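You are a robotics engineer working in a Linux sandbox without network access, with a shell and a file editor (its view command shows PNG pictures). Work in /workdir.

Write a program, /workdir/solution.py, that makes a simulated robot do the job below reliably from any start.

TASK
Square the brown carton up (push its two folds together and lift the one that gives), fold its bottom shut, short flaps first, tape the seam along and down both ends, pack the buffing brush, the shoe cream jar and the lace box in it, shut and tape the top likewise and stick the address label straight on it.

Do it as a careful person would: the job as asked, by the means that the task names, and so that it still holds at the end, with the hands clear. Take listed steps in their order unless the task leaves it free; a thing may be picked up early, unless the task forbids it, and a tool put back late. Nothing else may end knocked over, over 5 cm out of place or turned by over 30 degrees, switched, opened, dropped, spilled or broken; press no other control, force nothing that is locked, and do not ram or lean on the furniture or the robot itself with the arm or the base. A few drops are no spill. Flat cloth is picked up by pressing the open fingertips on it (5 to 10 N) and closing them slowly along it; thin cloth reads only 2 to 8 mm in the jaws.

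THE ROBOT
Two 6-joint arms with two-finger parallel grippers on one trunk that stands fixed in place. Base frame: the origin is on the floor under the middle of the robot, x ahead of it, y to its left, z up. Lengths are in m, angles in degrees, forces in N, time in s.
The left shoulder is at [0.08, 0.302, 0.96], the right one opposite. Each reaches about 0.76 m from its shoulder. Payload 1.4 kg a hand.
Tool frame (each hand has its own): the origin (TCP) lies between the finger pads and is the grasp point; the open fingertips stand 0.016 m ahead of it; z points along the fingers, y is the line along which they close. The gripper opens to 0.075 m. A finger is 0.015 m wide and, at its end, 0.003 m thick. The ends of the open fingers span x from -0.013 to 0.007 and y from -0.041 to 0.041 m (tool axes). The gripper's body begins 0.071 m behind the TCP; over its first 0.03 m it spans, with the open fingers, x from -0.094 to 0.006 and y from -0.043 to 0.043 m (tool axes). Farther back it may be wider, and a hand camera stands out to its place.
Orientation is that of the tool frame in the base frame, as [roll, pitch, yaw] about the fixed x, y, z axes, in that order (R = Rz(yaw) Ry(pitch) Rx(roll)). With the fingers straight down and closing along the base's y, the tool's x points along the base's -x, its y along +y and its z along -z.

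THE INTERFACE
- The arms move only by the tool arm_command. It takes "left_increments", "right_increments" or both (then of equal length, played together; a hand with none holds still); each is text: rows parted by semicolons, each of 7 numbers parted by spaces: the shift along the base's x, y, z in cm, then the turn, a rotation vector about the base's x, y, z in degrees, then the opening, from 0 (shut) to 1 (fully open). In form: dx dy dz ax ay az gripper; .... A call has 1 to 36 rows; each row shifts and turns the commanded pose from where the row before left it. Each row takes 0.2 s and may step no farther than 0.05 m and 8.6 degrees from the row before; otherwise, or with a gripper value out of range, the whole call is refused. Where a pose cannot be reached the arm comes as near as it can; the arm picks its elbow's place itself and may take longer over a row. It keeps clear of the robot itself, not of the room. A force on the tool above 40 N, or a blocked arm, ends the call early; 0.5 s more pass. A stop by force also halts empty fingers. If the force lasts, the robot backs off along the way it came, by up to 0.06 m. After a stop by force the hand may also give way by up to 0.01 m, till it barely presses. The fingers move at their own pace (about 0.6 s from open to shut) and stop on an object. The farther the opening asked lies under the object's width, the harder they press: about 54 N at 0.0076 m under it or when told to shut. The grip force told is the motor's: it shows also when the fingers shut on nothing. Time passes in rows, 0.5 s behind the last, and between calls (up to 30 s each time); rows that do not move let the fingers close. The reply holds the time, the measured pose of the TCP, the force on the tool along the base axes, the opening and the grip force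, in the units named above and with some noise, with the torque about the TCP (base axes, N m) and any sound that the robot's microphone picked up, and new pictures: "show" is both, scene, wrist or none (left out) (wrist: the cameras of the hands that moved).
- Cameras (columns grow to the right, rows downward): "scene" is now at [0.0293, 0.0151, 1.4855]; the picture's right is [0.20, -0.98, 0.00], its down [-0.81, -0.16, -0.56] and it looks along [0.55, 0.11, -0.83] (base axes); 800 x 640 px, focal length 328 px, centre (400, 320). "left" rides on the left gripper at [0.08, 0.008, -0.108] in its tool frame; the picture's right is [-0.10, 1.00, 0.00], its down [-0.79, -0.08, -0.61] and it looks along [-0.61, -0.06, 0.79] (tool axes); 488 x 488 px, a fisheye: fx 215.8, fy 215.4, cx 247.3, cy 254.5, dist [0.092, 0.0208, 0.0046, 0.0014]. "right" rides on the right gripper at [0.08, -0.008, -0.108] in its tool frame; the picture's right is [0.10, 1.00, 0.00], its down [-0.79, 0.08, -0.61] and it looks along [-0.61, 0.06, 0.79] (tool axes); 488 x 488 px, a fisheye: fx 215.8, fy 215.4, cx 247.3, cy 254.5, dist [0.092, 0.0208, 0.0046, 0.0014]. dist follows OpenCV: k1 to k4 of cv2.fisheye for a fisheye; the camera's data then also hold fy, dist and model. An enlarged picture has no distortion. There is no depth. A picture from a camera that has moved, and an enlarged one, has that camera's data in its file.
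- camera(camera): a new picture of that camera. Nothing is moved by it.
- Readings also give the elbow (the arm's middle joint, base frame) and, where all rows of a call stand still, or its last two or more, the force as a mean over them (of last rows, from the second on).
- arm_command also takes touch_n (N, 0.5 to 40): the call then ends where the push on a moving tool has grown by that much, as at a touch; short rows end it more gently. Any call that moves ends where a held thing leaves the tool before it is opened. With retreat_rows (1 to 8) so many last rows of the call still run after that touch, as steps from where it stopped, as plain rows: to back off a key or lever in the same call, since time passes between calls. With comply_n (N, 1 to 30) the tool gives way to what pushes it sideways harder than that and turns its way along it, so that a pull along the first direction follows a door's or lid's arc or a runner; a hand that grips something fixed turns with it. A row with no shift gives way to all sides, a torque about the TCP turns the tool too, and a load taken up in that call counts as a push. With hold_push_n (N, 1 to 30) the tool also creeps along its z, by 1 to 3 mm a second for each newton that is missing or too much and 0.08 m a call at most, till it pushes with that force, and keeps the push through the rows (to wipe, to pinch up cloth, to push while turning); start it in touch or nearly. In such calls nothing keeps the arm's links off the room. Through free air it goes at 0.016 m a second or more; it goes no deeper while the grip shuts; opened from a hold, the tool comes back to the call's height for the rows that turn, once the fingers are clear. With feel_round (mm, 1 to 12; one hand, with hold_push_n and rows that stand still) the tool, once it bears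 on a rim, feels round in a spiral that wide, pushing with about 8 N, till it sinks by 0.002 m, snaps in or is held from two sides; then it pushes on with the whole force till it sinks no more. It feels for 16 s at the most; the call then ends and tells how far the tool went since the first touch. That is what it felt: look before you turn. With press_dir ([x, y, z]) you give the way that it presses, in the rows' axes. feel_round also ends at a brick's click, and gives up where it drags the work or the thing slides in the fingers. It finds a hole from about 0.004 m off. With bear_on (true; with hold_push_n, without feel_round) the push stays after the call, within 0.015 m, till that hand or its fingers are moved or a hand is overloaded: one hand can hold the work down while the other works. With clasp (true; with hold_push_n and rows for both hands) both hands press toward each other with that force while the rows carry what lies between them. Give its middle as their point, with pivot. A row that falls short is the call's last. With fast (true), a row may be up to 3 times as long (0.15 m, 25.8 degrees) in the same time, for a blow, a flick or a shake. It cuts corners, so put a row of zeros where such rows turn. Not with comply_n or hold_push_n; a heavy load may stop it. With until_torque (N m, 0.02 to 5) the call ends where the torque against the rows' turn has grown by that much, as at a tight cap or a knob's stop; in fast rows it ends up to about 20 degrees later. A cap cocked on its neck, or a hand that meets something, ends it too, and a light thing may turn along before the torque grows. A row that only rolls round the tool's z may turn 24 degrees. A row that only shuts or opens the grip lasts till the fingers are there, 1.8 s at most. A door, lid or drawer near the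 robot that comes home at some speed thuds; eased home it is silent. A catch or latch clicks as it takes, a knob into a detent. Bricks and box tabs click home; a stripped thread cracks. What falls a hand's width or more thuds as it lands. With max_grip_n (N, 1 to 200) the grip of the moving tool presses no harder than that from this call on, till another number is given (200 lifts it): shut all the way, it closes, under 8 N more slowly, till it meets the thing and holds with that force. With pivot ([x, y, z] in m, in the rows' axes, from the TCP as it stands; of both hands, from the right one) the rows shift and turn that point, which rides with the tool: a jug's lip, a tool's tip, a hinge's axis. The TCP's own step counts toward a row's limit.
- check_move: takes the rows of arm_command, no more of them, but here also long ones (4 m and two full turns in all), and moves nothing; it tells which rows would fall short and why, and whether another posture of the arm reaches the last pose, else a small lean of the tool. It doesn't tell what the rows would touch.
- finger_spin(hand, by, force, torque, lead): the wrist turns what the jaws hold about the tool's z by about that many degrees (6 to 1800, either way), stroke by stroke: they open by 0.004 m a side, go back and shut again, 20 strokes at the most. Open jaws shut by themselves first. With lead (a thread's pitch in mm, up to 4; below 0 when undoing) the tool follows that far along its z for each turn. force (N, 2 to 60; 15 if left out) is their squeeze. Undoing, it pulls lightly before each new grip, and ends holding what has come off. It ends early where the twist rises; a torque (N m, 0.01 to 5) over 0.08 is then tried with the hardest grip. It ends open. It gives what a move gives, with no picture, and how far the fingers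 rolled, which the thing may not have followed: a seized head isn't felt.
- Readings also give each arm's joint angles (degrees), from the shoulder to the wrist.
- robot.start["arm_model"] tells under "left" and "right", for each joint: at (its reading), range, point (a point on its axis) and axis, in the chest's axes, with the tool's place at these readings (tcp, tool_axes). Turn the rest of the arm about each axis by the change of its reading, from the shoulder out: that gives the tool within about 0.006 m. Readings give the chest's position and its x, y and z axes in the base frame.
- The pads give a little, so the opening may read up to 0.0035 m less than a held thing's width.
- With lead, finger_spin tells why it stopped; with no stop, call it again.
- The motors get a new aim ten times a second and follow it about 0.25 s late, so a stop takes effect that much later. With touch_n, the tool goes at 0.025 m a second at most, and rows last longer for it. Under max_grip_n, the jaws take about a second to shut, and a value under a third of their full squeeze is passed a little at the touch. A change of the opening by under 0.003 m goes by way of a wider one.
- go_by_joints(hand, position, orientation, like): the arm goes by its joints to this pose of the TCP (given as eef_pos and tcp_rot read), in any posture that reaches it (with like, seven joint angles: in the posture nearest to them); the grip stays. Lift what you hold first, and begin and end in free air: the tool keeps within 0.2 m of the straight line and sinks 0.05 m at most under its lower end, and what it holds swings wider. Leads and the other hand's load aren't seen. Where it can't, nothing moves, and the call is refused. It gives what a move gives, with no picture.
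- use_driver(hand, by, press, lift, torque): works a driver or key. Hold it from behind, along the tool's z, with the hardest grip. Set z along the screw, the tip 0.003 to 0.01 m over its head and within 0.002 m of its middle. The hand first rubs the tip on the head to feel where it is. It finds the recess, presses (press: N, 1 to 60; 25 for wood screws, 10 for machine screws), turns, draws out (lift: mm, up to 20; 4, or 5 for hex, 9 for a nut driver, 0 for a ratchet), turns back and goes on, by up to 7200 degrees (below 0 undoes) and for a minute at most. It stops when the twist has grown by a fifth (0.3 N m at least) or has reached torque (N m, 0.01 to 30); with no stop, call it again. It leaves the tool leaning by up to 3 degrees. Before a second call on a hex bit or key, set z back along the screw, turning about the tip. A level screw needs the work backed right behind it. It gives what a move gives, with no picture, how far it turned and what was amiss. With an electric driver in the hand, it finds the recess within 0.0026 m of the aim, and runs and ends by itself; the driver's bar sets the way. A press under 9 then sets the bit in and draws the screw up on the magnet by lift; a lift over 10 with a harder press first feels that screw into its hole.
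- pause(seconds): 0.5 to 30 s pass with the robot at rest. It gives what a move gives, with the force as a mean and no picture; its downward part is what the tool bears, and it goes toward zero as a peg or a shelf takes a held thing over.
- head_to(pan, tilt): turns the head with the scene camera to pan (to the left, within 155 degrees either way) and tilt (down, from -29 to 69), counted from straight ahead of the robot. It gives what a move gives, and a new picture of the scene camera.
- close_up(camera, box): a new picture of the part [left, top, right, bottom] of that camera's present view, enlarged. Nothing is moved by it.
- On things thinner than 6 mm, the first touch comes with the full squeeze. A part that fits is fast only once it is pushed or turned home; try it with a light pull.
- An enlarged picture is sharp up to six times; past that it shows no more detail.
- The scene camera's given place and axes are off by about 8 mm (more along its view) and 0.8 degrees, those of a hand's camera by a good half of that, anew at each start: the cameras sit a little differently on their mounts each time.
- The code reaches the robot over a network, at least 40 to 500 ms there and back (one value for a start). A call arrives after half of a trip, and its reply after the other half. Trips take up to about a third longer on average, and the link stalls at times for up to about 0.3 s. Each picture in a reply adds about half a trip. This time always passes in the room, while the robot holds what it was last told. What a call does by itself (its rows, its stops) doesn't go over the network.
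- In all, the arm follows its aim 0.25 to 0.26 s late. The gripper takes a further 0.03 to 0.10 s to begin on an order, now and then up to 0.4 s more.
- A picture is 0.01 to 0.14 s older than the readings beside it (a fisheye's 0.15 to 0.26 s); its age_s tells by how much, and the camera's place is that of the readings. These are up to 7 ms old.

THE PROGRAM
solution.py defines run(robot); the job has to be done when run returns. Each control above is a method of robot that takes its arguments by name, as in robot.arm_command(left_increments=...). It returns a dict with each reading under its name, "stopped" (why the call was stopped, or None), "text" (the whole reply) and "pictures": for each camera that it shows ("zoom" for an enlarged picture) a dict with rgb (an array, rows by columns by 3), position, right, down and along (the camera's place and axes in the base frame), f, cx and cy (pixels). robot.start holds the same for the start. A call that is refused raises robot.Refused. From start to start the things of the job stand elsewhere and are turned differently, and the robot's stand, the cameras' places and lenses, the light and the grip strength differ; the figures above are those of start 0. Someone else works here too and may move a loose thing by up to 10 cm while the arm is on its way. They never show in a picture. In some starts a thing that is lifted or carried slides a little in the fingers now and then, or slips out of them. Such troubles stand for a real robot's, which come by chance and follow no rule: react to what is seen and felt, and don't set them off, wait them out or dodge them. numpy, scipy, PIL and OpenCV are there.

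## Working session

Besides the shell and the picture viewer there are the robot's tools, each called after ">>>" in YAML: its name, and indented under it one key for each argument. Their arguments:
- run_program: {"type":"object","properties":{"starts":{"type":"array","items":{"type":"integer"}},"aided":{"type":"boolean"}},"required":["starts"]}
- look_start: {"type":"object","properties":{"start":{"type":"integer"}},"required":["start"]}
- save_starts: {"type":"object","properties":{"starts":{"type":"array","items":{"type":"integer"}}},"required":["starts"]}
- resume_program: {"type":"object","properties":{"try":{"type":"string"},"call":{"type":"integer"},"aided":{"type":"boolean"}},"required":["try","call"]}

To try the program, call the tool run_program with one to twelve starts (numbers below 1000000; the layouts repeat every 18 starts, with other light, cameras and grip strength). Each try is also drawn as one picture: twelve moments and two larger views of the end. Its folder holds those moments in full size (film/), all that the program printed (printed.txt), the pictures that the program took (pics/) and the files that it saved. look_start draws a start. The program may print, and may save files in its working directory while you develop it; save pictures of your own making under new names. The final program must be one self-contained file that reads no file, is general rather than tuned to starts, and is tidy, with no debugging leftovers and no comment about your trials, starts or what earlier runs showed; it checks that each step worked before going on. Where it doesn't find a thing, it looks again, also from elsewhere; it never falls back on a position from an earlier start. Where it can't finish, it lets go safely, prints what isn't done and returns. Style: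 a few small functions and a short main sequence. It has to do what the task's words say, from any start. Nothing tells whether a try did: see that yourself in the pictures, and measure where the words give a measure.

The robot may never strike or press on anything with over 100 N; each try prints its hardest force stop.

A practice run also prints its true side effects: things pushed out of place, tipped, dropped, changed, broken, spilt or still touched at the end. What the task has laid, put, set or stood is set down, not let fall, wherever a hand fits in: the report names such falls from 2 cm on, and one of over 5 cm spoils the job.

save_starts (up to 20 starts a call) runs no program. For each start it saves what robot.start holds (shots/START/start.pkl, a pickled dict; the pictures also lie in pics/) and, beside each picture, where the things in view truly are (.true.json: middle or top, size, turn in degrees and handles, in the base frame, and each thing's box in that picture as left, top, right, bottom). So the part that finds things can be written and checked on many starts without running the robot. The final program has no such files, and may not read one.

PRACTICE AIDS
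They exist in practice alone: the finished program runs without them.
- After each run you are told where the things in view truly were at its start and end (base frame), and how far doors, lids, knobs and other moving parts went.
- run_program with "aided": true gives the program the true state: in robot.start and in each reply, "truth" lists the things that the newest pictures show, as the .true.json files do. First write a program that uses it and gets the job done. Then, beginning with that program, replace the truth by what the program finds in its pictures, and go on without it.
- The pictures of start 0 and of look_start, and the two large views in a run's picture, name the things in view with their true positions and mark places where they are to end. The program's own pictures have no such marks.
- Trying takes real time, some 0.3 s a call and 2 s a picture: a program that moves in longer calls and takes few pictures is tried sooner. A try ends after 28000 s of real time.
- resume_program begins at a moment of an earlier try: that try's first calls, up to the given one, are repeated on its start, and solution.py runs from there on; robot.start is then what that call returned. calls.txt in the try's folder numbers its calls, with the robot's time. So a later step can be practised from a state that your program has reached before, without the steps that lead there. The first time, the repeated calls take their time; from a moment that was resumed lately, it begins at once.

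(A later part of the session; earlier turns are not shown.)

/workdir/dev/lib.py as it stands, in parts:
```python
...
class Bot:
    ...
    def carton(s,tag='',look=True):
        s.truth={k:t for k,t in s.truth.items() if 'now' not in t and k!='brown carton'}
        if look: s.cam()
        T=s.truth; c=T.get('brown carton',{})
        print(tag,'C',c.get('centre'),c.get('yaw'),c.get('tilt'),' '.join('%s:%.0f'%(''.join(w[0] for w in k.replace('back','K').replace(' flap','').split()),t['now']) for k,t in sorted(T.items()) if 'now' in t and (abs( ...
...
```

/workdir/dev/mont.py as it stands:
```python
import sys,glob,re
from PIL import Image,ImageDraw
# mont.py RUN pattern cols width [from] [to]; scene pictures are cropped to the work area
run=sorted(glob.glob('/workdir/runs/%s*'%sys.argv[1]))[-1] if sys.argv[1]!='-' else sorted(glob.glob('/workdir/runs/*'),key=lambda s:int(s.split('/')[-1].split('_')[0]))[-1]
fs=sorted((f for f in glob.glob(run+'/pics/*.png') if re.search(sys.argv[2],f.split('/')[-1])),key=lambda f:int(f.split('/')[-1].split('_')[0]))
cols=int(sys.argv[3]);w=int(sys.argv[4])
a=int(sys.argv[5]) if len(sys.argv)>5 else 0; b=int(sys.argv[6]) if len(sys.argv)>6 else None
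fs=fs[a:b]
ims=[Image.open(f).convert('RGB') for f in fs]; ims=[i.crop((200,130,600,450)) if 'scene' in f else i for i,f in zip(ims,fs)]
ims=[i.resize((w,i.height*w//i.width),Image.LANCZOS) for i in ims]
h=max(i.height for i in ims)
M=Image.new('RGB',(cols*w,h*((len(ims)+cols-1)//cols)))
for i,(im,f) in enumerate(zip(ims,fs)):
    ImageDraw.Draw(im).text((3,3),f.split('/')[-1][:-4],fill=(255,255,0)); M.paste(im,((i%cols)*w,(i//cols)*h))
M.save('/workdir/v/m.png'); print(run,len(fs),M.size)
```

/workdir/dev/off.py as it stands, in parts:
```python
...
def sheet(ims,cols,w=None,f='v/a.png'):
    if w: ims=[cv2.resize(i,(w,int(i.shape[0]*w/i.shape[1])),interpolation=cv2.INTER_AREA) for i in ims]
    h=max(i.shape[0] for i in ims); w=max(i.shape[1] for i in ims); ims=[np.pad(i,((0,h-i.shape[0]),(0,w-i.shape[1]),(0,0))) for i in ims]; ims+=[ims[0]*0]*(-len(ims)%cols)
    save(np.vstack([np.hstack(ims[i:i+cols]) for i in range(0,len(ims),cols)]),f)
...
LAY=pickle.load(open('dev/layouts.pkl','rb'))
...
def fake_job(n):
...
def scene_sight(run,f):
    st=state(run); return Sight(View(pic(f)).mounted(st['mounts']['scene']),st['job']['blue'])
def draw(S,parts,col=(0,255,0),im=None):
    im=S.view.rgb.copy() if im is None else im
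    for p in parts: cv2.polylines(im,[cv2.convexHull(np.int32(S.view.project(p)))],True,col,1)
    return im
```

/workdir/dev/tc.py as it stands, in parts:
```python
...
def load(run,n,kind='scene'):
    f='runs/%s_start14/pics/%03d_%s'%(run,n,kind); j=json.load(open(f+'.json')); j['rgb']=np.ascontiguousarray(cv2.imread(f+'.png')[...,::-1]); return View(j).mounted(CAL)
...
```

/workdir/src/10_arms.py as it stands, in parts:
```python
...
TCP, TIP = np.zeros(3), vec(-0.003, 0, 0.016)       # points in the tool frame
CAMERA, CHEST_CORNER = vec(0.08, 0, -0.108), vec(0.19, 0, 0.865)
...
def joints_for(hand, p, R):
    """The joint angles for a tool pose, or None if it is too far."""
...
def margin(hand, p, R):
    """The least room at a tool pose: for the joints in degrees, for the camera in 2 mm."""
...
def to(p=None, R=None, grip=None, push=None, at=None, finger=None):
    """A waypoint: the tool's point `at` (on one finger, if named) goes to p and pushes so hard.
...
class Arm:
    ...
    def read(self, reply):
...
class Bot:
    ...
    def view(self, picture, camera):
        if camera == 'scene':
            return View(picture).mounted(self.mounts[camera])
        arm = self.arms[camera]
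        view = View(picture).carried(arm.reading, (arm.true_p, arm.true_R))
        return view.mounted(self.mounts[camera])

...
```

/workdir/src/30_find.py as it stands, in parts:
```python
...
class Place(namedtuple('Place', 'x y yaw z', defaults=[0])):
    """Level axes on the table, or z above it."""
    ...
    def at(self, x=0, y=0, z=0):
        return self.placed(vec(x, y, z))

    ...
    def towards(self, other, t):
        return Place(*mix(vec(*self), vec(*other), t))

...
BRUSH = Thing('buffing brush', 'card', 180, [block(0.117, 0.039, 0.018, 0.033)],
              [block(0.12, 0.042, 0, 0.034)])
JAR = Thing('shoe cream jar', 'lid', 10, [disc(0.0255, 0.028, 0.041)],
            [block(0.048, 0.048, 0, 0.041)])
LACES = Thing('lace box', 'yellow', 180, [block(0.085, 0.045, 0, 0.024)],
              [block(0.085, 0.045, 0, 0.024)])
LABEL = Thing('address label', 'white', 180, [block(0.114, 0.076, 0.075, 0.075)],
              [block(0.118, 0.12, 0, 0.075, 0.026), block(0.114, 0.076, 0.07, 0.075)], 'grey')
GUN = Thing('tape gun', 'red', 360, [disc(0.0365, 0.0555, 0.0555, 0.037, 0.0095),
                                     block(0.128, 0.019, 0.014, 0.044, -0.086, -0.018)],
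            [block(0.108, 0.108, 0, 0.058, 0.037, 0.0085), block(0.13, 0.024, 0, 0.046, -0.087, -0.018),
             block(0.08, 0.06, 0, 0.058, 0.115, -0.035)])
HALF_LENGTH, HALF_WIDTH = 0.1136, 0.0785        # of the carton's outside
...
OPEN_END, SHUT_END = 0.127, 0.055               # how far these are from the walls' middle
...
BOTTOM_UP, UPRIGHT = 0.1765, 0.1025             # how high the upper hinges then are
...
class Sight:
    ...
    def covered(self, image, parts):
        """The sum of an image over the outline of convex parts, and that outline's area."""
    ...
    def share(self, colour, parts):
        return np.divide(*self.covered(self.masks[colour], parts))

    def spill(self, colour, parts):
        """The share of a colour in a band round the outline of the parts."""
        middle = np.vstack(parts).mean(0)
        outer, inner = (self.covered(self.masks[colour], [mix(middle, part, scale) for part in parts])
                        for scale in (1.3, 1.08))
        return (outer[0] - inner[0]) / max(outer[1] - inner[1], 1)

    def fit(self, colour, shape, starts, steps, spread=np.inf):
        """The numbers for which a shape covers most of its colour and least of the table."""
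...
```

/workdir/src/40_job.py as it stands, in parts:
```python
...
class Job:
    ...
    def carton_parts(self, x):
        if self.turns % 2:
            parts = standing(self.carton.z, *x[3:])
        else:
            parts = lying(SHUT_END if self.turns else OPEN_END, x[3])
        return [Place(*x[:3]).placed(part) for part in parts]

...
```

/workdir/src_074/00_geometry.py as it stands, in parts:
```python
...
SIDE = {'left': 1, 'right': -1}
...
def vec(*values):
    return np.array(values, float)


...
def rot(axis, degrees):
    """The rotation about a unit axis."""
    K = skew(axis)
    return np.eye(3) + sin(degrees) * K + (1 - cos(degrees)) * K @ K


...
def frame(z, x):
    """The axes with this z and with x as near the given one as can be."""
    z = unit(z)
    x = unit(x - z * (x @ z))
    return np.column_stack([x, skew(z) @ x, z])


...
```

View /workdir/v/m.png

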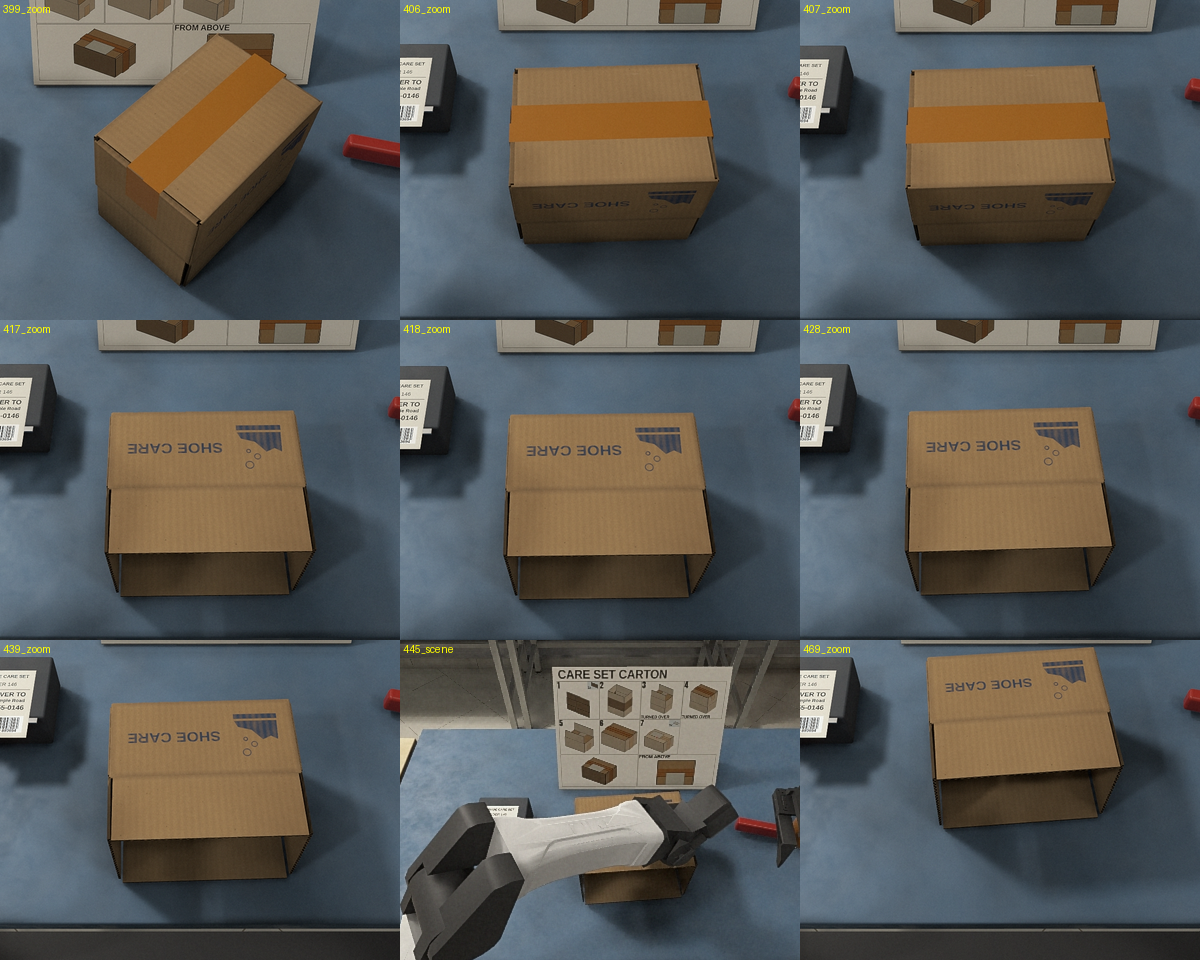

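```bash
cd /workdir; cat > /tmp/t1.py <<'E'
exec(open('/workdir/dev/off.py').read())
job=fake_job(10); job.places={}
def ease(turns,start,end,hand,detail=False):
    shut,middle=turns>1,0.01*(turns<3)
    def pose(hand,t,up=0,out=0,style=None):
        s, place = SIDE[hand], start.towards(end, t)
        dip, inwards = style
        R = place.axes @ rot(Y, 90 * (turns - 1 + t))
        height = abs(R[2, 2]) * HALF_WIDTH + max(R[2, 0] * (SHUT_END if shut else OPEN_END), -R[2, 0] * OPEN_END)
        z = rot(Z, -s * inwards) @ X
        return to(place.at(z=height + up) + R @ vec(middle, s * (HALF_LENGTH + out), 0), place.axes @ rot(Y, dip + 90 * t) @ frame(z, np.cross(z, s * Z)), 0.85, at=TIP)
    away = (1, 0.06, 0.025) if turns == 3 else (1, 0.03, 0.05)
    marks = (0, 0.04, 0.05), (0,), (0.4, 0.018), (0.7, 0.018), (1, 0.018), (1, 0, 0.015), away
    e,st=max((job.ease(hand,[pose(hand,*m,style=st) for m in marks]),st) for st in product(range(15,60,5),(35,45,55,65)))
    if detail:
        for m in marks:
            w=pose(hand,*m,style=st); p=w['p']-w['R']@TIP; print(m,joints_for(hand,p,w['R']).round(),round(margin(hand,p,w['R'])),round(job.ease(hand,[w])),(p+w['R']@CAMERA).round(3))
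    return e,st
for turns in (1,2,3):
    print('tip',turns)
    for x0 in (0.34,0.36,0.38,0.40,0.42,0.44,0.46):
        print(x0,' '.join('%.2f:%3.0f/%3.0f'%(x1,*(ease(turns,Place(x0,-0.045,0),Place(x1,-0.045,0),h)[0] for h in SIDE)) for x1 in (0.34,0.36,0.38,0.40,0.42,0.44)))
print(ease(3,Place(0.364,-0.046,0),Place(0.36,-0.045,0),'left',True))
print(ease(3,Place(0.364,-0.046,0),Place(0.36,-0.045,0),'right',True))
print([round(LAY[n]['table'][0],3) for n in range(18)])
E
python3 /tmp/t1.py
```

```text
tip 1
0.34 0.34:  9/  9 0.36:  9/  8 0.38:  9/  6 0.40:  8/  6 0.42:  7/  5 0.44:  3/  2
0.36 0.34:  9/  9 0.36: 10/  8 0.38:  9/  8 0.40:  8/  7 0.42:  8/  5 0.44:  8/  2
0.38 0.34: 10/ 11 0.36: 10/ 10 0.38: 11/  8 0.40: 11/  7 0.42: 10/  5 0.44:  9/  3
0.4 0.34: 10/ 12 0.36: 10/ 10 0.38: 11/  9 0.40: 11/  7 0.42: 10/  7 0.44: 11/  6
0.42 0.34: 10/ 12 0.36: 11/ 10 0.38: 11/ 10 0.40: 12/ 10 0.42: 12/  9 0.44: 11/  6
0.44 0.34: 10/ 14 0.36: 11/ 14 0.38: 11/ 12 0.40: 12/ 10 0.42: 13/  9 0.44: 12/  6
0.46 0.34: 11/ 14 0.36: 11/ 14 0.38: 12/ 12 0.40: 12/ 10 0.42: 13/  9 0.44: 13/  9
tip 2
0.34 0.34:  8/ 13 0.36:  9/ 13 0.38:  9/ 12 0.40: 10/ 12 0.42: 11/ 10 0.44: 11/  7
0.36 0.34:  8/ 16 0.36:  9/ 16 0.38: 10/ 15 0.40: 10/ 13 0.42: 11/ 10 0.44: 11/  7
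0.38 0.34:  9/ 18 0.36: 10/ 18 0.38: 10/ 15 0.40: 11/ 13 0.42: 11/ 10 0.44: 12/  9
0.4 0.34: 10/ 19 0.36: 10/ 18 0.38: 11/ 16 0.40: 11/ 13 0.42: 12/ 12 0.44: 12/ 12
0.42 0.34: 10/ 20 0.36: 10/ 18 0.38: 11/ 16 0.40: 11/ 16 0.42: 12/ 15 0.44: 12/ 12
0.44 0.34: 10/ 20 0.36: 11/ 19 0.38: 11/ 19 0.40: 12/ 17 0.42: 12/ 15 0.44: 13/ 12
0.46 0.34: 11/ 21 0.36: 11/ 21 0.38: 11/ 20 0.40: 12/ 17 0.42: 12/ 16 0.44: 13/ 14
tip 3
0.34 0.34:  8/ 10 0.36:  8/  9 0.38:  9/  9 0.40:  8/  9 0.42:  6/  6 0.44:  6/  4
0.36 0.34:  9/ 12 0.36:  9/  9 0.38: 10/  9 0.40:  8/  9 0.42:  6/  6 0.44:  6/  5
0.38 0.34:  9/ 12 0.36: 10/ 12 0.38: 10/ 11 0.40: 11/  9 0.42: 10/  9 0.44:  7/  8
0.4 0.34: 10/ 16 0.36: 10/ 14 0.38: 11/ 11 0.40: 11/ 10 0.42: 10/ 10 0.44:  8/  8
0.42 0.34: 10/ 17 0.36: 11/ 14 0.38: 11/ 11 0.40: 12/ 10 0.42: 12/ 10 0.44: 12/  8
0.44 0.34: 11/ 17 0.36: 11/ 14 0.38: 12/ 14 0.40: 12/ 14 0.42: 12/ 12 0.44: 13/ 12
0.46 0.34: 11/ 18 0.36: 11/ 18 0.38: 12/ 17 0.40: 12/ 14 0.42: 12/ 12 0.44: 13/ 12
(0, 0.04, 0.05) [  6.  19. 160. -52.  50.  95.] 15 15 [0.252 0.147 0.953]
(0,) [ 18.  36. 157. -72.  60. 103.] 15 15 [0.252 0.097 0.913]
(0.4, 0.018) [ 15.  17. 138.  -2.  50. 109.] 9 9 [0.327 0.097 0.996]
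(0.7, 0.018) [ 13.  30. 118.  32.  44. 108.] 10 10 [0.394 0.097 0.985]
(1, 0.018) [ 11.  51.  96.  62.  38. 104.] 14 14 [0.454 0.098 0.925]
(1, 0, 0.015) [  9.  54.  96.  62.  40. 101.] 17 13 [0.454 0.113 0.907]
(1, 0.06, 0.025) [ 8. 45. 96. 72. 40. 99.] 16 16 [0.454 0.123 0.967]
(np.float64(9.050169945136105), (40, 45))
(0, 0.04, 0.05) [-17.  18. 157. -36.  32.  72.] 18 18 [ 0.244 -0.239  0.942]
(0,) [ -5.  36. 160. -68.  41.  86.] 15 15 [ 0.244 -0.189  0.902]
(0.4, 0.018) [ -4.  15. 139.  10.  44.  85.] 33 30 [ 0.315 -0.188  0.992]
(0.7, 0.018) [ -3.  29. 119.  43.  46.  86.] 32 30 [ 0.382 -0.188  0.988]
(1, 0.018) [-3. 50. 98. 69. 47. 87.] 19 19 [ 0.444 -0.188  0.933]
(1, 0, 0.015) [-5. 53. 97. 68. 48. 84.] 20 15 [ 0.444 -0.203  0.915]
(1, 0.06, 0.025) [-7. 45. 96. 79. 49. 83.] 9 9 [ 0.444 -0.213  0.975]
(np.float64(9.210325613119792), (35, 45))
[np.float64(0.3), np.float64(0.228), np.float64(0.261), np.float64(0.306), np.float64(0.205), np.float64(0.33), np.float64(0.3), np.float64(0.19), np.float64(0.29), np.float64(0.259), np.float64(0.191), np.float64(0.19), np.float64(0.069), np.float64(0.201), np.float64(0.303), np.float64(0.3), np.float64(0.229), np.float64(0.235)]
```

```bash
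cd /workdir; cat >> /tmp/t1.py <<'E'
print('-----')
st=pickle.load(open('runs/075_start10/state15.pkl','rb'))
job.places={t:Place(*st['places'][t.name][1:]) for t in (GUN,JAR,BRUSH,LACES,LABEL)}
print({t.name:np.round(p,3) for t,p in job.places.items()})
for h in SIDE: print(st['arms'][h]['error'],st['arms'][h]['bias'])
print(ease(3,Place(0.364,-0.046,0),Place(0.36,-0.045,0),'left',True))
print(ease(3,Place(0.364,-0.046,0),Place(0.36,-0.045,0),'right',True))
E
python3 /tmp/t1.py | sed -n '/-----/,$p'
```

```text
-----
{'tape gun': array([   0.495,   -0.48 , -105.   ,    0.   ]), 'shoe cream jar': array([ 0.341, -0.537, -0.5  ,  0.   ]), 'buffing brush': array([  0.265,   0.39 , -94.75 ,   0.   ]), 'lace box': array([ 0.373,  0.363, 85.5  ,  0.   ]), 'address label': array([ 0.475,  0.234, -0.75 ,  0.   ])}
[ 0.0041  1.2479  0.0445  2.549  -0.4438  1.0127  0.0064  0.0015  0.0047] [-0.0973  0.1397  0.0928  0.1095 -0.0163 -0.0048]
[ 0.1608  0.67    0.7997  0.0635  0.9809 -0.6705 -0.0024 -0.0008  0.0064] [ 0.0194  0.3844 -0.3095 -0.2775  0.3899  0.1428]
(0, 0.04, 0.05) [  6.  22. 162. -63.  50.  95.] 13 13 [0.244 0.147 0.942]
(0,) [ 19.  40. 158. -81.  61. 102.] 7 7 [0.244 0.097 0.902]
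(0.4, 0.018) [ 15.  16. 142.  -9.  52. 109.] 9 9 [0.315 0.097 0.992]
(0.7, 0.018) [ 13.  27. 122.  25.  45. 109.] 9 9 [0.382 0.097 0.988]
(1, 0.018) [ 12.  47. 101.  56.  39. 105.] 13 4 [0.444 0.098 0.933]
(1, 0, 0.015) [  9.  50. 101.  55.  40. 102.] 16 0 [0.444 0.113 0.915]
(1, 0.06, 0.025) [  8.  42. 100.  66.  41. 100.] 18 4 [0.444 0.123 0.975]
(np.float64(0.3597645507180756), (35, 45))
(0, 0.04, 0.05) [-17.  18. 157. -36.  32.  72.] 18 18 [ 0.244 -0.239  0.942]
(0,) [ -5.  36. 160. -68.  41.  86.] 15 15 [ 0.244 -0.189  0.902]
(0.4, 0.018) [ -4.  15. 139.  10.  44.  85.] 33 30 [ 0.315 -0.188  0.992]
(0.7, 0.018) [ -3.  29. 119.  43.  46.  86.] 32 30 [ 0.382 -0.188  0.988]
(1, 0.018) [-3. 50. 98. 69. 47. 87.] 19 19 [ 0.444 -0.188  0.933]
(1, 0, 0.015) [-5. 53. 97. 68. 48. 84.] 20 15 [ 0.444 -0.203  0.915]
(1, 0.06, 0.025) [-7. 45. 96. 79. 49. 83.] 9 9 [ 0.444 -0.213  0.975]
(np.float64(9.210325613119792), (35, 45))
```

```bash
cd /workdir; ls runs/075_start10/film; sed -n 372,380p runs/075_start10/calls.txt | cut -c1-200; grep -l "tip(" runs/0[3-6]*/solution.py | tail -12; cat dev/pk.py | head -60
```

```text
00_0s.png
01_32s.png
02_81s.png
03_117s.png
04_167s.png
05_232s.png
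06_340s.png
07_516s.png
08_584s.png
09_666s.png
10_789s.png
11_860s.png
372 689.6 s arm_command
373 690.8 s arm_command
374 691.8 s arm_command
375 694.2 s arm_command
376 698.8 s arm_command
377 700.4 s arm_command
378 703.4 s arm_command
379 708.6 s arm_command
380 708.9 s close_up
runs/031_start14/solution.py
runs/032_start14/solution.py
runs/062_start14/solution.py
runs/063_start14/solution.py
runs/065_start14/solution.py
runs/066_start14/solution.py
runs/067_start14/solution.py
def lean(h,pitch,roll): s=SIDE[h]; return rot(Y,-roll)@rot(X,-s*pitch)@frame(-Z,Y*s)
PLACES={'buffing brush':('left',0.043,0.0,0,22,0,0.012,0.042),'shoe cream jar':('right',-0.008,0.022,12,0,0,0.024,0.052),'lace box':('left',-0.008,-0.035,20,0,-0.023,0.018,0.045)}
def pack(b,name):
    h,x,l,pitch,roll,off,up,width=PLACES[name]; a=b.arm[h]; s=SIDE[h]; up=max(up,0.021)
    b.cam(); t=b.truth[name]; c=A(*t['centre'][:2],TABLE+up)
    turns=(t['yaw']-90,t['yaw']+90) if 'jar' not in name else range(-180,180,15)
    poses=[(c-rot(Z,w)@Y*off,rot(Z,w)@lean(h,pitch,0)) for w in turns]
    p,T=max(poses,key=lambda w:min(margin(h,*w),margin(h,w[0]+Z*0.08,w[1]))); print(name,'margin',margin(h,p,T))
    a.use((0,0,0)); travel(b,h,p+Z*0.12,T,1); b.go(**{h:to(p+Z*0.04)}); b.settle(h,n=1); b.go(**{h:to(p)},v=0.08); b.settle(h,n=1); b.go(**{h:to(grip=0)},max_grip_n=20); b.robot.pause(seconds=0.6)
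    b.go(**{h:to(p+Z*0.15)}); print('gap',a.gap,b.r[h+'_grip_force'])
    c,yaw=stand_pose(b); F=rot(Z,yaw)
    def at(x,l,z,pitch,roll): return to(A(*(c+F@A(x,l,0))[:2],z),F@lean(h,pitch,roll))
    floor=0.7477+up+0.004*(roll>0); path=[(-0.01,s*0.0,0.965,pitch+18,22),(x*0.4,l*0.5,0.90,pitch+6,10+roll*0.3),(x*0.8,l,0.85,pitch,roll*0.7),(x,l,floor+0.02,pitch,roll)]
    print('margins',[round(margin(h,w['p'],w['R'])) for w in (at(*w) for w in path)])
    b.go(**{h:[to(A(0.36,s*0.22,0.97),at(*path[0])['R']),at(*path[0])]},w=50); b.settle(h,n=1)
    for w in path[1:]: b.go(**{h:at(*w)},v=0.08); b.rep('in',[h])
    b.settle(h,n=1); b.go(**{h:at(x,l,floor-0.003,pitch,roll)},v=0.04); b.rep('down',[h]); b.cam(); print(b.truth.get(name))
    b.go(**{h:to(grip=(width+0.008)/0.075)},max_grip_n=200); b.go(**{h:[at(*w) for w in path[::-1]]},v=0.1); b.go(**{h:to(A(0.33,s*0.3,0.98),DOWN,1)},w=60)
    print('moved',stand_pose(b)[0]-c); print(name,F.T@(A(b.truth[name]['centre'])-c) if name in b.truth else None,b.truth[name]['tilt']); b.zoom('scene',c,80,b.last)
```

```bash
cd /workdir; for s in 7 14 6 13 3 10; do echo "-- $s"; awk '/== 5/{p=1} /== 6/{p=0} p' runs/075_start$s/log.txt | grep -E "take_folds|crack|FAILED|carton \(|>>" | head -$([ $s = 7 ] && echo 26 || echo 12) | cut -c1-150; done
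```

```text
-- 7
[197 t364]       . take_folds:1188 l 352 156 837 lag 0 -2 3 g0 | r 352 -241 809 lag 1 1 1 g75
[198 t366]       . take_folds:1190 l 351 155 764 lag 2 -2 1 g0 | r 352 -239 759 lag 1 -1 1 g75
[199 t367]       . take_folds:1191 l 353 153 763 lag -1 0 2 g0 | r 353 -240 759 lag -0 -0 1 g75
[200 t369]       . take_folds:1192 l 349 153 741 lag 4 1 -6 g0 | r 350 -241 740 lag 3 1 -12 g74
[201 t370]       . take_folds:1194 l 348 152 743 lag 0 1 -1 g0 | r 352 -241 747 lag 0 0 2 g75
[202 t371]       . take_folds:1196 r 353 -240 749 lag -0 -0 1 g75
[203 t374]       . take_folds:1197 r 354 -216 748 lag -1 21 1 g75
[204 t377]       . crack:1204 l 348 158 738 lag 0 -6 4 g0 | r 353 -230 746 lag 1 13 2 g75
[205 t378]   >> ['stopped in row 1 (right hand): the arm was blocked (hand on something outside); the commanded pose is now the measured one']
[205 t378] FAILED ('stopped in row 1 (right hand): the arm was blocked (hand on something outside); the commanded pose is now the measured one',) [('s
[214 t391]   carton (366 -61 1) [-86.] 0.95 0.030 spill 0.00 true (363 16 1) z742 tilt 0 Kw:178
[225 t412]       . take_folds:1188 l 349 137 838 lag 2 2 2 g0 | r 354 -249 804 lag 3 -6 6 g75
[226 t413]       . take_folds:1190 l 346 137 765 lag 4 2 -0 g0 | r 353 -248 757 lag 5 -7 3 g75
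[227 t415]       . take_folds:1191 l 348 139 763 lag 3 0 2 g0 | r 358 -254 759 lag -1 -1 1 g75
[228 t416]       . take_folds:1192 l 346 138 741 lag 4 1 -6 g0 | r 356 -254 741 lag 2 -1 -13 g74
[229 t418]       . take_folds:1194 l 346 137 743 lag 0 1 -1 g0 | r 356 -252 747 lag 2 -2 3 g75
[230 t419]       . take_folds:1196 r 359 -254 751 lag -1 -1 -2 g75
[231 t420]       . take_folds:1196 r 359 -255 751 lag -2 0 -1 g75
[232 t421]       . take_folds:1196 r 357 -255 750 lag 1 1 -0 g75
[233 t424]       . take_folds:1197 r 359 -231 748 lag -3 22 1 g75
[234 t427]       . crack:1204 l 345 142 739 lag 1 -6 4 g0 | r 362 -244 746 lag -3 13 2 g75
[235 t430]       . crack:1206 r 360 -253 789 lag 1 14 3 g75
[235 t430] FAILED ('the carton does not open',) [('<module>', 74), ('run', 1872), ('carry_out', 1763), ('square_up', 1247), ('crack', 1207)]
[244 t443]   carton (369 -70 3) [-87.] 0.95 0.028 spill 0.00 true (363 9 2) z742 tilt 0 Kw:178
[248 t452]   >> ['stopped in row 2 (right hand): the force on the tool passed its limit at 40 N (the readings are from after the stop); the commanded 
[248 t452] FAILED ('stopped in row 2 (right hand): the force on the tool passed its limit at 40 N (the readings are from after the stop); the commande
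-- 14
[201 t364]       . take_folds:1188 l 376 107 839 lag -0 -3 1 g0 | r 419 -287 807 lag -2 -1 3 g75
[202 t365]       . take_folds:1190 l 374 105 762 lag 1 -1 3 g0 | r 413 -287 758 lag 4 -1 2 g75
[203 t366]       . take_folds:1191 l 371 105 763 lag 4 -1 2 g0 | r 416 -287 758 lag 1 -1 2 g75
[204 t368]       . take_folds:1192 l 370 104 739 lag 6 -0 -4 g0 | r 417 -287 742 lag -0 -1 -14 g75
[205 t370]       . take_folds:1194 l 370 103 740 lag -0 1 -1 g0 | r 414 -287 745 lag 3 -1 5 g75
[206 t371]       . take_folds:1196 r 418 -289 752 lag -1 1 -2 g75
[207 t372]       . take_folds:1196 r 418 -288 752 lag -2 -1 -1 g75
[208 t373]       . take_folds:1196 r 418 -287 751 lag -1 -1 -1 g75
[209 t375]       . take_folds:1197 r 416 -262 748 lag -4 19 3 g75
[210 t378]       . crack:1204 l 365 111 737 lag 5 -8 3 g0 | r 427 -268 751 lag -11 6 -3 g75
[211 t380]       . crack:1206 r 430 -249 815 lag -3 -13 -20 g75
[221 t404]   carton (412 -35 8) [-16.] 0.96 0.012 spill 0.10 true (406 -21 8) z742 tilt 0 Kw:106 lw:74 rw:74
-- 6
[209 t323]       . take_folds:1188 l 389 141 834 lag 3 -1 6 g0 | r 393 -253 807 lag -1 -0 3 g75
[210 t324]       . take_folds:1190 l 391 140 762 lag 1 1 3 g0 | r 389 -253 756 lag 3 -1 4 g75
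[211 t324]       . take_folds:1191 l 388 141 762 lag 4 -0 3 g0 | r 391 -253 760 lag 1 -0 -0 g75
[212 t326]       . take_folds:1192 l 391 140 744 lag 1 1 -9 g0 | r 389 -253 742 lag 3 -0 -14 g75
[213 t327]       . take_folds:1194 l 391 139 746 lag 0 1 -2 g0 | r 390 -253 746 lag 2 -0 5 g75
[214 t328]       . take_folds:1196 r 392 -253 749 lag -0 -0 2 g75
[215 t329]       . take_folds:1196 r 392 -254 751 lag 0 0 0 g75
[216 t331]       . take_folds:1197 r 393 -229 751 lag -1 21 -1 g75
[217 t333]       . crack:1204 l 391 143 742 lag -0 -4 4 g0 | r 394 -241 750 lag -1 12 1 g75
[218 t335]       . crack:1206 r 398 -221 817 lag -4 -14 -22 g75
[228 t357]   carton (400 -44 0) [-10.] 0.96 0.012 spill 0.00 true (404 -33 1) z742 tilt 0 Kw:100 lw:80 rw:80
-- 13
[169 t290]       . take_folds:1188 l 337 141 839 lag 2 -1 1 g0 | r 363 -255 808 lag 1 2 2 g75
[170 t291]       . take_folds:1190 l 336 139 765 lag 4 2 0 g0 | r 363 -253 759 lag 0 -0 1 g75
[171 t292]       . take_folds:1191 l 337 141 762 lag 3 -0 3 g0
[172 t294]       . take_folds:1192 l 332 140 740 lag 8 0 -5 g0 | r 362 -253 738 lag 2 0 -10 g75
[173 t295]       . take_folds:1194 l 332 139 742 lag -0 1 -1 g0 | r 362 -253 744 lag 2 -0 3 g75
[174 t296]       . take_folds:1196 r 366 -253 747 lag -3 -0 -0 g75
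[175 t297]       . take_folds:1196 r 362 -253 747 lag 1 0 -0 g75
[176 t298]       . take_folds:1196 r 363 -253 747 lag 1 -0 -0 g75
[177 t300]       . take_folds:1197 r 361 -229 745 lag -0 21 2 g75
[178 t303]       . crack:1204 l 332 144 738 lag 0 -5 4 g0 | r 362 -240 744 lag -1 11 1 g75
[179 t305]       . crack:1206 r 362 -228 801 lag -0 -6 -12 g75
[189 t328]   carton (331 -33 -10) [-9.] 0.96 0.015 spill 0.00 Kw:98 lw:82 rw:82
-- 3
[170 t255]       . take_folds:1188 l 371 156 837 lag 3 -0 3 g0 | r 386 -241 808 lag 2 3 2 g75
[171 t256]       . take_folds:1190 l 372 156 766 lag 2 -0 -1 g0 | r 386 -240 758 lag 2 2 2 g75
[172 t257]       . take_folds:1191 l 374 154 763 lag 1 1 2 g0 | r 384 -240 758 lag 4 1 2 g75
[173 t258]       . take_folds:1192 l 375 154 741 lag -0 1 -6 g0 | r 387 -239 741 lag 1 0 -13 g75
[174 t260]       . take_folds:1194 l 375 153 742 lag -0 1 -1 g0 | r 385 -239 747 lag 3 1 3 g75
[175 t260]       . take_folds:1196 r 390 -238 750 lag -2 -1 -0 g75
[176 t261]       . take_folds:1196 r 386 -239 749 lag 2 0 0 g75
[177 t262]       . take_folds:1196 r 387 -238 750 lag 1 -0 -0 g75
[178 t264]       . take_folds:1197 r 392 -214 750 lag -6 20 -1 g75
[179 t267]       . crack:1204 l 373 159 739 lag 2 -6 4 g0 | r 401 -223 752 lag -9 10 -2 g75
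[180 t269]       . crack:1206 r 407 -201 819 lag -6 -16 -22 g75
[190 t290]   carton (395 -30 3) [-9.] 0.96 0.014 spill 0.00 true (401 -23 3) z742 tilt 0 Kw:100 lw:80 rw:80
-- 10
[161 t277]       . take_folds:1188 l 321 144 836 lag 2 -1 4 g0 | r 386 -246 810 lag 0 -0 -0 g75
[162 t278]       . take_folds:1190 l 322 144 764 lag 0 -1 1 g0 | r 384 -245 760 lag 1 -1 0 g75
[163 t279]       . take_folds:1191 l 320 144 763 lag 3 -1 2 g0 | r 385 -247 758 lag 1 1 2 g75
[164 t281]       . take_folds:1192 l 318 143 740 lag 4 -0 -5 g0 | r 384 -247 739 lag 2 1 -11 g75
[165 t283]       . take_folds:1194 l 318 142 742 lag 0 1 -2 g0 | r 381 -246 743 lag 5 1 5 g75
[166 t284]       . take_folds:1196 r 386 -245 748 lag 0 -1 -0 g75
[167 t286]       . take_folds:1197 r 381 -220 747 lag -3 18 1 g75
[168 t289]       . crack:1204 l 312 150 738 lag 6 -8 4 g0 | r 382 -228 746 lag -0 9 1 g75
[169 t291]       . crack:1206 r 387 -212 808 lag -7 -11 -17 g75
[179 t314]   carton (348 -22 6) [-9.] 0.96 0.015 spill 0.01 true (355 -9 7) z742 tilt 0 Kw:100 lw:80 rw:80
```

```bash
cd /workdir; awk '/== 5/{p=1} p' runs/075_start7/log.txt | sed -n '24,44p;56,90p' | cut -c1-130; grep -B3 -A8 -m1 "release.*FAILED\|FAILED.*release" runs/075_start10/log.txt | cut -c1-170
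```

```text
[208 t381]       . back_off:1738 r 349 -206 833 lag -1 -15 -5 g75
[209 t383]       . back_off:1737 l 347 151 763 lag -1 18 -11 g30
[210 t384]       . back_off:1738 l 344 179 810 lag 2 7 -2 g30
[211 t387]       . retire:1749 r 292 -321 979 lag -3 -11 -5 g75
[212 t390]       . retire:1749 l 305 326 969 lag -1 5 1 g30
[213 t391]       . square_up:1240 l 305 326 969 lag -1 5 1 g30 | r 293 -321 979 lag -3 -11 -5 g75
[214 t391]   carton (366 -61 1) [-86.] 0.95 0.030 spill 0.00 true (363 16 1) z742 tilt 0 Kw:178
[215 t391]   locate flat carton  (366 -63 1) 0.97 0.01 
[217 t398]       . drag_flat:1173 l 364 33 823 lag 1 4 -1 g75 | r 364 -150 824 lag 2 -13 -2 g75
[218 t399]       . drag_flat:1174 l 363 33 763 lag 2 4 -1 g75 | r 366 -149 765 lag 1 -14 -3 g75
[219 t400]       . drag_flat:1175 l 362 38 758 lag 2 -1 4 g75 | r 362 -160 760 lag 4 -3 2 g75
[220 t403]       . drag_flat:1176 l 361 43 755 lag -0 7 -3 g75 | r 361 -153 755 lag -2 3 -3 g75
[221 t404]       . drag_flat:1178 l 358 46 819 lag 3 4 3 g75 | r 362 -150 819 lag -3 -0 3 g75
[222 t408]       . drag_flat:1179 l 307 330 951 lag -1 2 3 g75 | r 294 -327 947 lag -2 -6 11 g75
[223 t408]   locate flat carton  (364 -58 1) 0.97 0.01 
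[225 t412]       . take_folds:1188 l 349 137 838 lag 2 2 2 g0 | r 354 -249 804 lag 3 -6 6 g75
[226 t413]       . take_folds:1190 l 346 137 765 lag 4 2 -0 g0 | r 353 -248 757 lag 5 -7 3 g75
[227 t415]       . take_folds:1191 l 348 139 763 lag 3 0 2 g0 | r 358 -254 759 lag -1 -1 1 g75
[228 t416]       . take_folds:1192 l 346 138 741 lag 4 1 -6 g0 | r 356 -254 741 lag 2 -1 -13 g74
[229 t418]       . take_folds:1194 l 346 137 743 lag 0 1 -1 g0 | r 356 -252 747 lag 2 -2 3 g75
[230 t419]       . take_folds:1196 r 359 -254 751 lag -1 -1 -2 g75
[240 t437]       . back_off:1738 l 343 222 784 lag -2 -52 24 g30
[241 t440]       . retire:1749 r 298 -420 934 lag -9 88 40 g75
[242 t442]       . retire:1749 l 306 384 944 lag -2 -53 25 g30
[243 t443]       . square_up:1240 l 306 384 944 lag -2 -53 25 g30 | r 297 -420 934 lag -8 87 40 g75
[244 t443]   carton (369 -70 3) [-87.] 0.95 0.028 spill 0.00 true (363 9 2) z742 tilt 0 Kw:178
[245 t443]   locate flat carton  (368 -69 3) 0.97 0.01 
[247 t450]       . drag_flat:1173 l 376 81 802 lag -11 -50 20 g75 | r 377 -261 780 lag -7 91 42 g75
[248 t452]   >> ['stopped in row 2 (right hand): the force on the tool passed its limit at 40 N (the readings are from after the s
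[248 t452] FAILED ('stopped in row 2 (right hand): the force on the tool passed its limit at 40 N (the readings are from after the
[248 t452]  l 366 87 768 lag 0 0 0 | r 383 -260 765 lag 0 0 0
[249 t452] true (366 11 3) z744 tilt 1 Kw:178
[250 t453]       . back_off:1737 r 376 -269 777 lag 0 0 0 g75
[251 t455]       . back_off:1738 r 356 -283 827 lag 3 0 4 g75
[252 t456]       . back_off:1737 l 363 94 782 lag 0 0 -0 g75
[253 t458]       . back_off:1738 l 360 105 845 lag -6 4 -6 g75
[254 t462]       . retire:1749 r 285 -333 970 lag 4 0 4 g75
[255 t466]       . retire:1749 l 309 327 978 lag -5 4 -9 g75
[255 t466] GAVE UP
[140 t243]       . put:1030 l 258 360 780 lag 5 0 1 g42
[141 t244]       . put:1033 l 256 360 761 lag 6 0 -2 g42
[142 t245]   >> ['stopped in row 1 (left hand): the force on the tool passed its limit at 40 N (the readings are from after the stop); the commanded pose is now the measu
[142 t245] FAILED ('stopped in row 1 (left hand): the force on the tool passed its limit at 40 N (the readings are from after the stop); the commanded pose is now the m [
[142 t245]  l 256 360 759 lag 0 0 0 | r 298 -330 972 lag 0 0 0
[143 t245] true (387 10 0) z742 tilt 0 Kw:178
[144 t246]       . back_off:1737 r 298 -330 972 lag 0 0 0 g48
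[145 t248]       . back_off:1738 r 298 -329 1032 lag -1 -1 -0 g48
[146 t250]       . back_off:1737 l 259 359 759 lag -1 0 -0 g68
[147 t251]       . back_off:1738 l 258 359 818 lag 0 1 1 g68
[148 t253]       . retire:1749 r 299 -330 975 lag -1 -1 1 g48
[149 t258]       . retire:1749 l 305 331 973 lag 1 0 1 g68
```

```bash
cd /workdir; awk '/== 5/{p=1} p' runs/075_start7/log.txt | sed -n '17,23p;46,56p' | cut -c1-330; grep -h ">>" runs/07[45]*/log.txt | sed 's/^[^>]*>> //; s/[0-9.]\+/N/g' | cut -c1-220 | sort | uniq -c | sort -rn | head -30
```

```text
[203 t374]       . take_folds:1197 r 354 -216 748 lag -1 21 1 g75
[204 t377]       . crack:1204 l 348 158 738 lag 0 -6 4 g0 | r 353 -230 746 lag 1 13 2 g75
[205 t378]   >> ['stopped in row 1 (right hand): the arm was blocked (hand on something outside); the commanded pose is now the measured one']
[205 t378] FAILED ('stopped in row 1 (right hand): the arm was blocked (hand on something outside); the commanded pose is now the measured one',) [('square_up', 1247), ('crack', 1206), ('go', 320)]
[205 t378]  l 348 161 737 lag 0 0 0 | r 352 -246 745 lag 0 0 0
[206 t378] true (362 44 0) z743 tilt 1 Kw:178
[207 t380]       . back_off:1737 r 349 -199 773 lag -1 -14 -4 g75
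[232 t421]       . take_folds:1196 r 357 -255 750 lag 1 1 -0 g75
[233 t424]       . take_folds:1197 r 359 -231 748 lag -3 22 1 g75
[234 t427]       . crack:1204 l 345 142 739 lag 1 -6 4 g0 | r 362 -244 746 lag -3 13 2 g75
[235 t430]       . crack:1206 r 360 -253 789 lag 1 14 3 g75
[235 t430] FAILED ('the carton does not open',) [('<module>', 74), ('run', 1872), ('carry_out', 1763), ('square_up', 1247), ('crack', 1207)]
[235 t430]  l 345 146 738 lag 1 -10 5 | r 360 -253 789 lag 1 14 3
[236 t430] true (363 29 1) z742 tilt 0 Kw:178
[237 t432]       . back_off:1737 r 364 -305 772 lag -7 85 42 g75
[238 t434]       . back_off:1738 r 360 -316 826 lag -4 86 46 g75
[239 t435]       . back_off:1737 l 345 143 761 lag -4 10 -9 g29
[240 t437]       . back_off:1738 l 343 222 784 lag -2 -52 24 g30
      9 ['heard: snap']
      8 ['stopped in row N (left hand): the arm was blocked (hand on something outside); the commanded pose is now the measured one']
      4 ['stopped in row N (left hand): the force on the tool passed its limit at N N (the readings are from after the stop); the commanded pose is now the measured one']
      4 ["left hand out of reach, approached as far as the arm can: row N (row N: the arm would meet the robot's body; short by N m and N degrees)"]
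      3 ['stopped in row N (right hand): the arm was blocked (hand on something outside); the commanded pose is now the measured one']
      3 ["right hand out of reach, approached as far as the arm can: row N (row N: the arm would meet the robot's body; short by N m and N degrees)"]
      2 ['stopped in row N (right hand): the force on the tool passed its limit at N N (the readings are from after the stop); the commanded pose is now the measured one']
      1 ['the left forearm leant on something, up to N N']
```

```bash
cd /workdir; awk '/== 5/{p=1} p' runs/075_start14/log.txt | grep -v back_off | sed -n '26,70p' | cut -c1-150; python3 dev/mont.py 075_start14 'zoom' 3 400 -6
```

```text
[202 t365]       . take_folds:1190 l 374 105 762 lag 1 -1 3 g0 | r 413 -287 758 lag 4 -1 2 g75
[203 t366]       . take_folds:1191 l 371 105 763 lag 4 -1 2 g0 | r 416 -287 758 lag 1 -1 2 g75
[204 t368]       . take_folds:1192 l 370 104 739 lag 6 -0 -4 g0 | r 417 -287 742 lag -0 -1 -14 g75
[205 t370]       . take_folds:1194 l 370 103 740 lag -0 1 -1 g0 | r 414 -287 745 lag 3 -1 5 g75
[206 t371]       . take_folds:1196 r 418 -289 752 lag -1 1 -2 g75
[207 t372]       . take_folds:1196 r 418 -288 752 lag -2 -1 -1 g75
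[208 t373]       . take_folds:1196 r 418 -287 751 lag -1 -1 -1 g75
[209 t375]       . take_folds:1197 r 416 -262 748 lag -4 19 3 g75
[210 t378]       . crack:1204 l 365 111 737 lag 5 -8 3 g0 | r 427 -268 751 lag -11 6 -3 g75
[211 t380]       . crack:1206 r 430 -249 815 lag -3 -13 -20 g75
[212 t382]       . swing:1223 l 366 109 739 lag 4 -6 1 g0 | r 429 -239 825 lag 1 -11 -10 g75
[213 t387]       . swing:1224 l 367 107 741 lag 3 -5 -0 g0 | r 416 -114 896 lag 0 -4 -2 g75
[214 t388]       . swing:1226 r 416 -112 895 lag 0 -6 -25 g74
[215 t392]       . swing:1227 l 355 207 927 lag 1 -1 3 g0
[216 t395]       . swing:1232 r 407 -43 834 lag 2 -6 -2 g75
[217 t399]       . swing:1233 r 417 -146 882 lag 2 1 11 g75
[218 t400]       . swing:1234 r 423 -178 941 lag -0 3 2 g75
[219 t402]       . swing:1235 r 433 -277 947 lag -0 3 -4 g75
[220 t404]       . square_up:1249 l 315 329 950 lag 2 0 5 g0 | r 294 -370 960 lag -2 4 -1 g75
[221 t404]   carton (412 -35 8) [-16.] 0.96 0.012 spill 0.10 true (406 -21 8) z742 tilt 0 Kw:106 lw:74 rw:74
[221 t404] FAILED ('the carton does not stay square',) [('_run_code', 88), ('<module>', 74), ('run', 1872), ('carry_out', 1763), ('square_up', 1251)]
[221 t404]  l 315 329 950 lag 2 0 5 | r 294 -370 960 lag -2 4 -1
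[222 t404] true (406 -21 8) z742 tilt 0 Kw:106 lw:74 rw:74
[223 t406]   !! limit right [-8.  4. 88. 88. 91. -2.] 296 -333 1036
[227 t413]       . retire:1749 r 296 -328 972 lag -2 -1 3 g75
[228 t414]       . retire:1749 l 315 331 970 lag -1 -2 1 g30
[229 t416]       . square_up:1240 l 315 331 970 lag -0 -2 1 g30 | r 296 -328 972 lag -2 -1 3 g75
[230 t416]   carton (412 -35 8) [-16.] 0.96 0.012 spill 0.10 true (406 -21 8) z742 tilt 0 Kw:106 lw:74 rw:74
[231 t419]       . take_folds:1188 l 381 107 840 lag 2 0 0 g0 | r 422 -183 945 lag 0 2 1 g75
[232 t421]       . take_folds:1190 l 380 108 765 lag 3 -0 0 g0 | r 423 -178 897 lag -1 -3 -1 g75
[233 t422]       . take_folds:1191 l 380 107 762 lag 3 -0 3 g0 | r 419 -181 894 lag 3 -0 3 g75
[234 t423]       . take_folds:1192 l 381 107 739 lag 2 0 -4 g0 | r 421 -180 878 lag 1 -1 -1 g75
[235 t425]       . take_folds:1194 l 381 106 741 lag -0 1 -2 g0 | r 420 -180 878 lag 2 -0 -1 g75
[236 t426]       . take_folds:1196 r 424 -180 877 lag -2 -1 0 g75
[237 t427]       . take_folds:1196 r 420 -181 876 lag 2 -0 2 g75
[238 t428]       . take_folds:1196 r 421 -181 877 lag 1 0 1 g75
[239 t430]       . take_folds:1197 r 417 -138 878 lag -2 2 -1 g75
[240 t432]       . swing:1223 l 382 94 740 lag -1 13 -1 g0 | r 416 -125 876 lag 1 -13 2 g75
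[241 t434]       . swing:1224 l 382 97 741 lag -1 10 -1 g0 | r 406 -83 888 lag 2 11 7 g75
[242 t436]       . swing:1226 r 408 -77 865 lag 0 6 5 g75
[243 t439]       . swing:1227 l 367 196 929 lag 2 0 1 g0
[244 t442]       . swing:1232 r 405 -10 854 lag -4 0 -52 g74
[245 t446]       . swing:1233 r 409 -97 860 lag 5 -8 3 g75
[246 t448]       . swing:1234 r 414 -132 910 lag 4 -3 3 g75
[247 t449]       . swing:1235 r 431 -232 910 lag 0 -2 4 g75
/workdir/runs/075_start14 6 (1200, 640)
```

View /workdir/v/m.png

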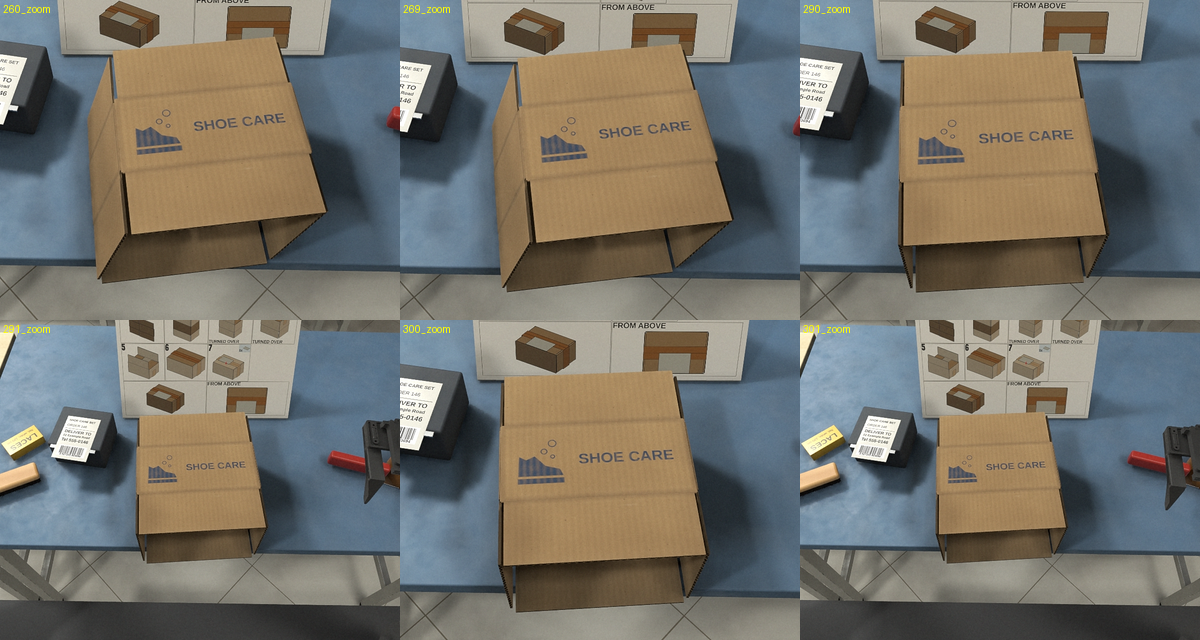

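```bash
cd /workdir; cat > /tmp/t2.py <<'E'
exec(open('/workdir/dev/off.py').read())
run='075_start14'; ims=[]
job=fake_job(14)
for n in (290,291):
    S=scene_sight(run,'runs/%s/pics/%d_zoom.png'%(run,n)); job.turns=0; job.carton=Place(0.41,-0.02,8)
    starts=[(*job.carton[:2],job.carton.yaw+t,a) for a in (0,-45,-80) for t in (0,-25,25)]
    x=S.fit('carton',job.carton_parts,starts,(0.012,0.012,4,4),(0.1,0.1,30,40)); P=job.carton_parts(x)
    print(x,S.share('carton',P),S.share('table',P),S.spill('carton',P))
    ims+=[draw(S,P),np.uint8(np.dstack([S.masks['carton'],S.masks['tape'],S.masks['table']])*255)]
run='075_start10'
for n in (428,):
    S=scene_sight(run,'runs/%s/pics/%d_zoom.png'%(run,n)); im=S.view.rgb.copy()
    for turns,z,col in((2,0,(0,255,0)),(3,UPRIGHT,(255,0,0))):
        job.turns=turns; job.carton=Place(0.36,-0.045,0,z); g=[0] if turns==2 else [0]*4
        x=S.fit('carton',job.carton_parts,[(0.36,-0.045,0,*g)],(0.012,0.012,4,*[4]*len(g)),(0.1,0.1,30,*((6,)*4 if turns%2 else (40,)))); P=job.carton_parts(x)
        ev=S.masks['carton']-0.2-0.6*S.masks['table']
        print(turns,x,S.share('carton',P),S.share('table',P),S.spill('carton',P),S.covered(ev,P)); draw(S,P,col,im)
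    ims.append(im)
sheet(ims,3,420)
E
python3 /tmp/t2.py
```

```text
[  0.4513  -0.0215  94.25   -56.75  ] 0.905437545295865 0.012055079771759878 0.06631336952650269
[  0.4467  -0.0222  94.25   -51.    ] 0.8973830253042105 0.015312356804643348 0.05630001861157606
2 [ 0.3675 -0.045   1.5     2.5   ] 0.9373324919765778 0.020484322945291455 3.4660208477811697e-16 (106857.40159229933, 147381)
3 [ 0.3202 -0.0435  1.25    0.5    -6.      5.5     1.75  ] 0.9510381564711639 0.01631831744916031 0.0 (107564.60160283744, 145113)
```

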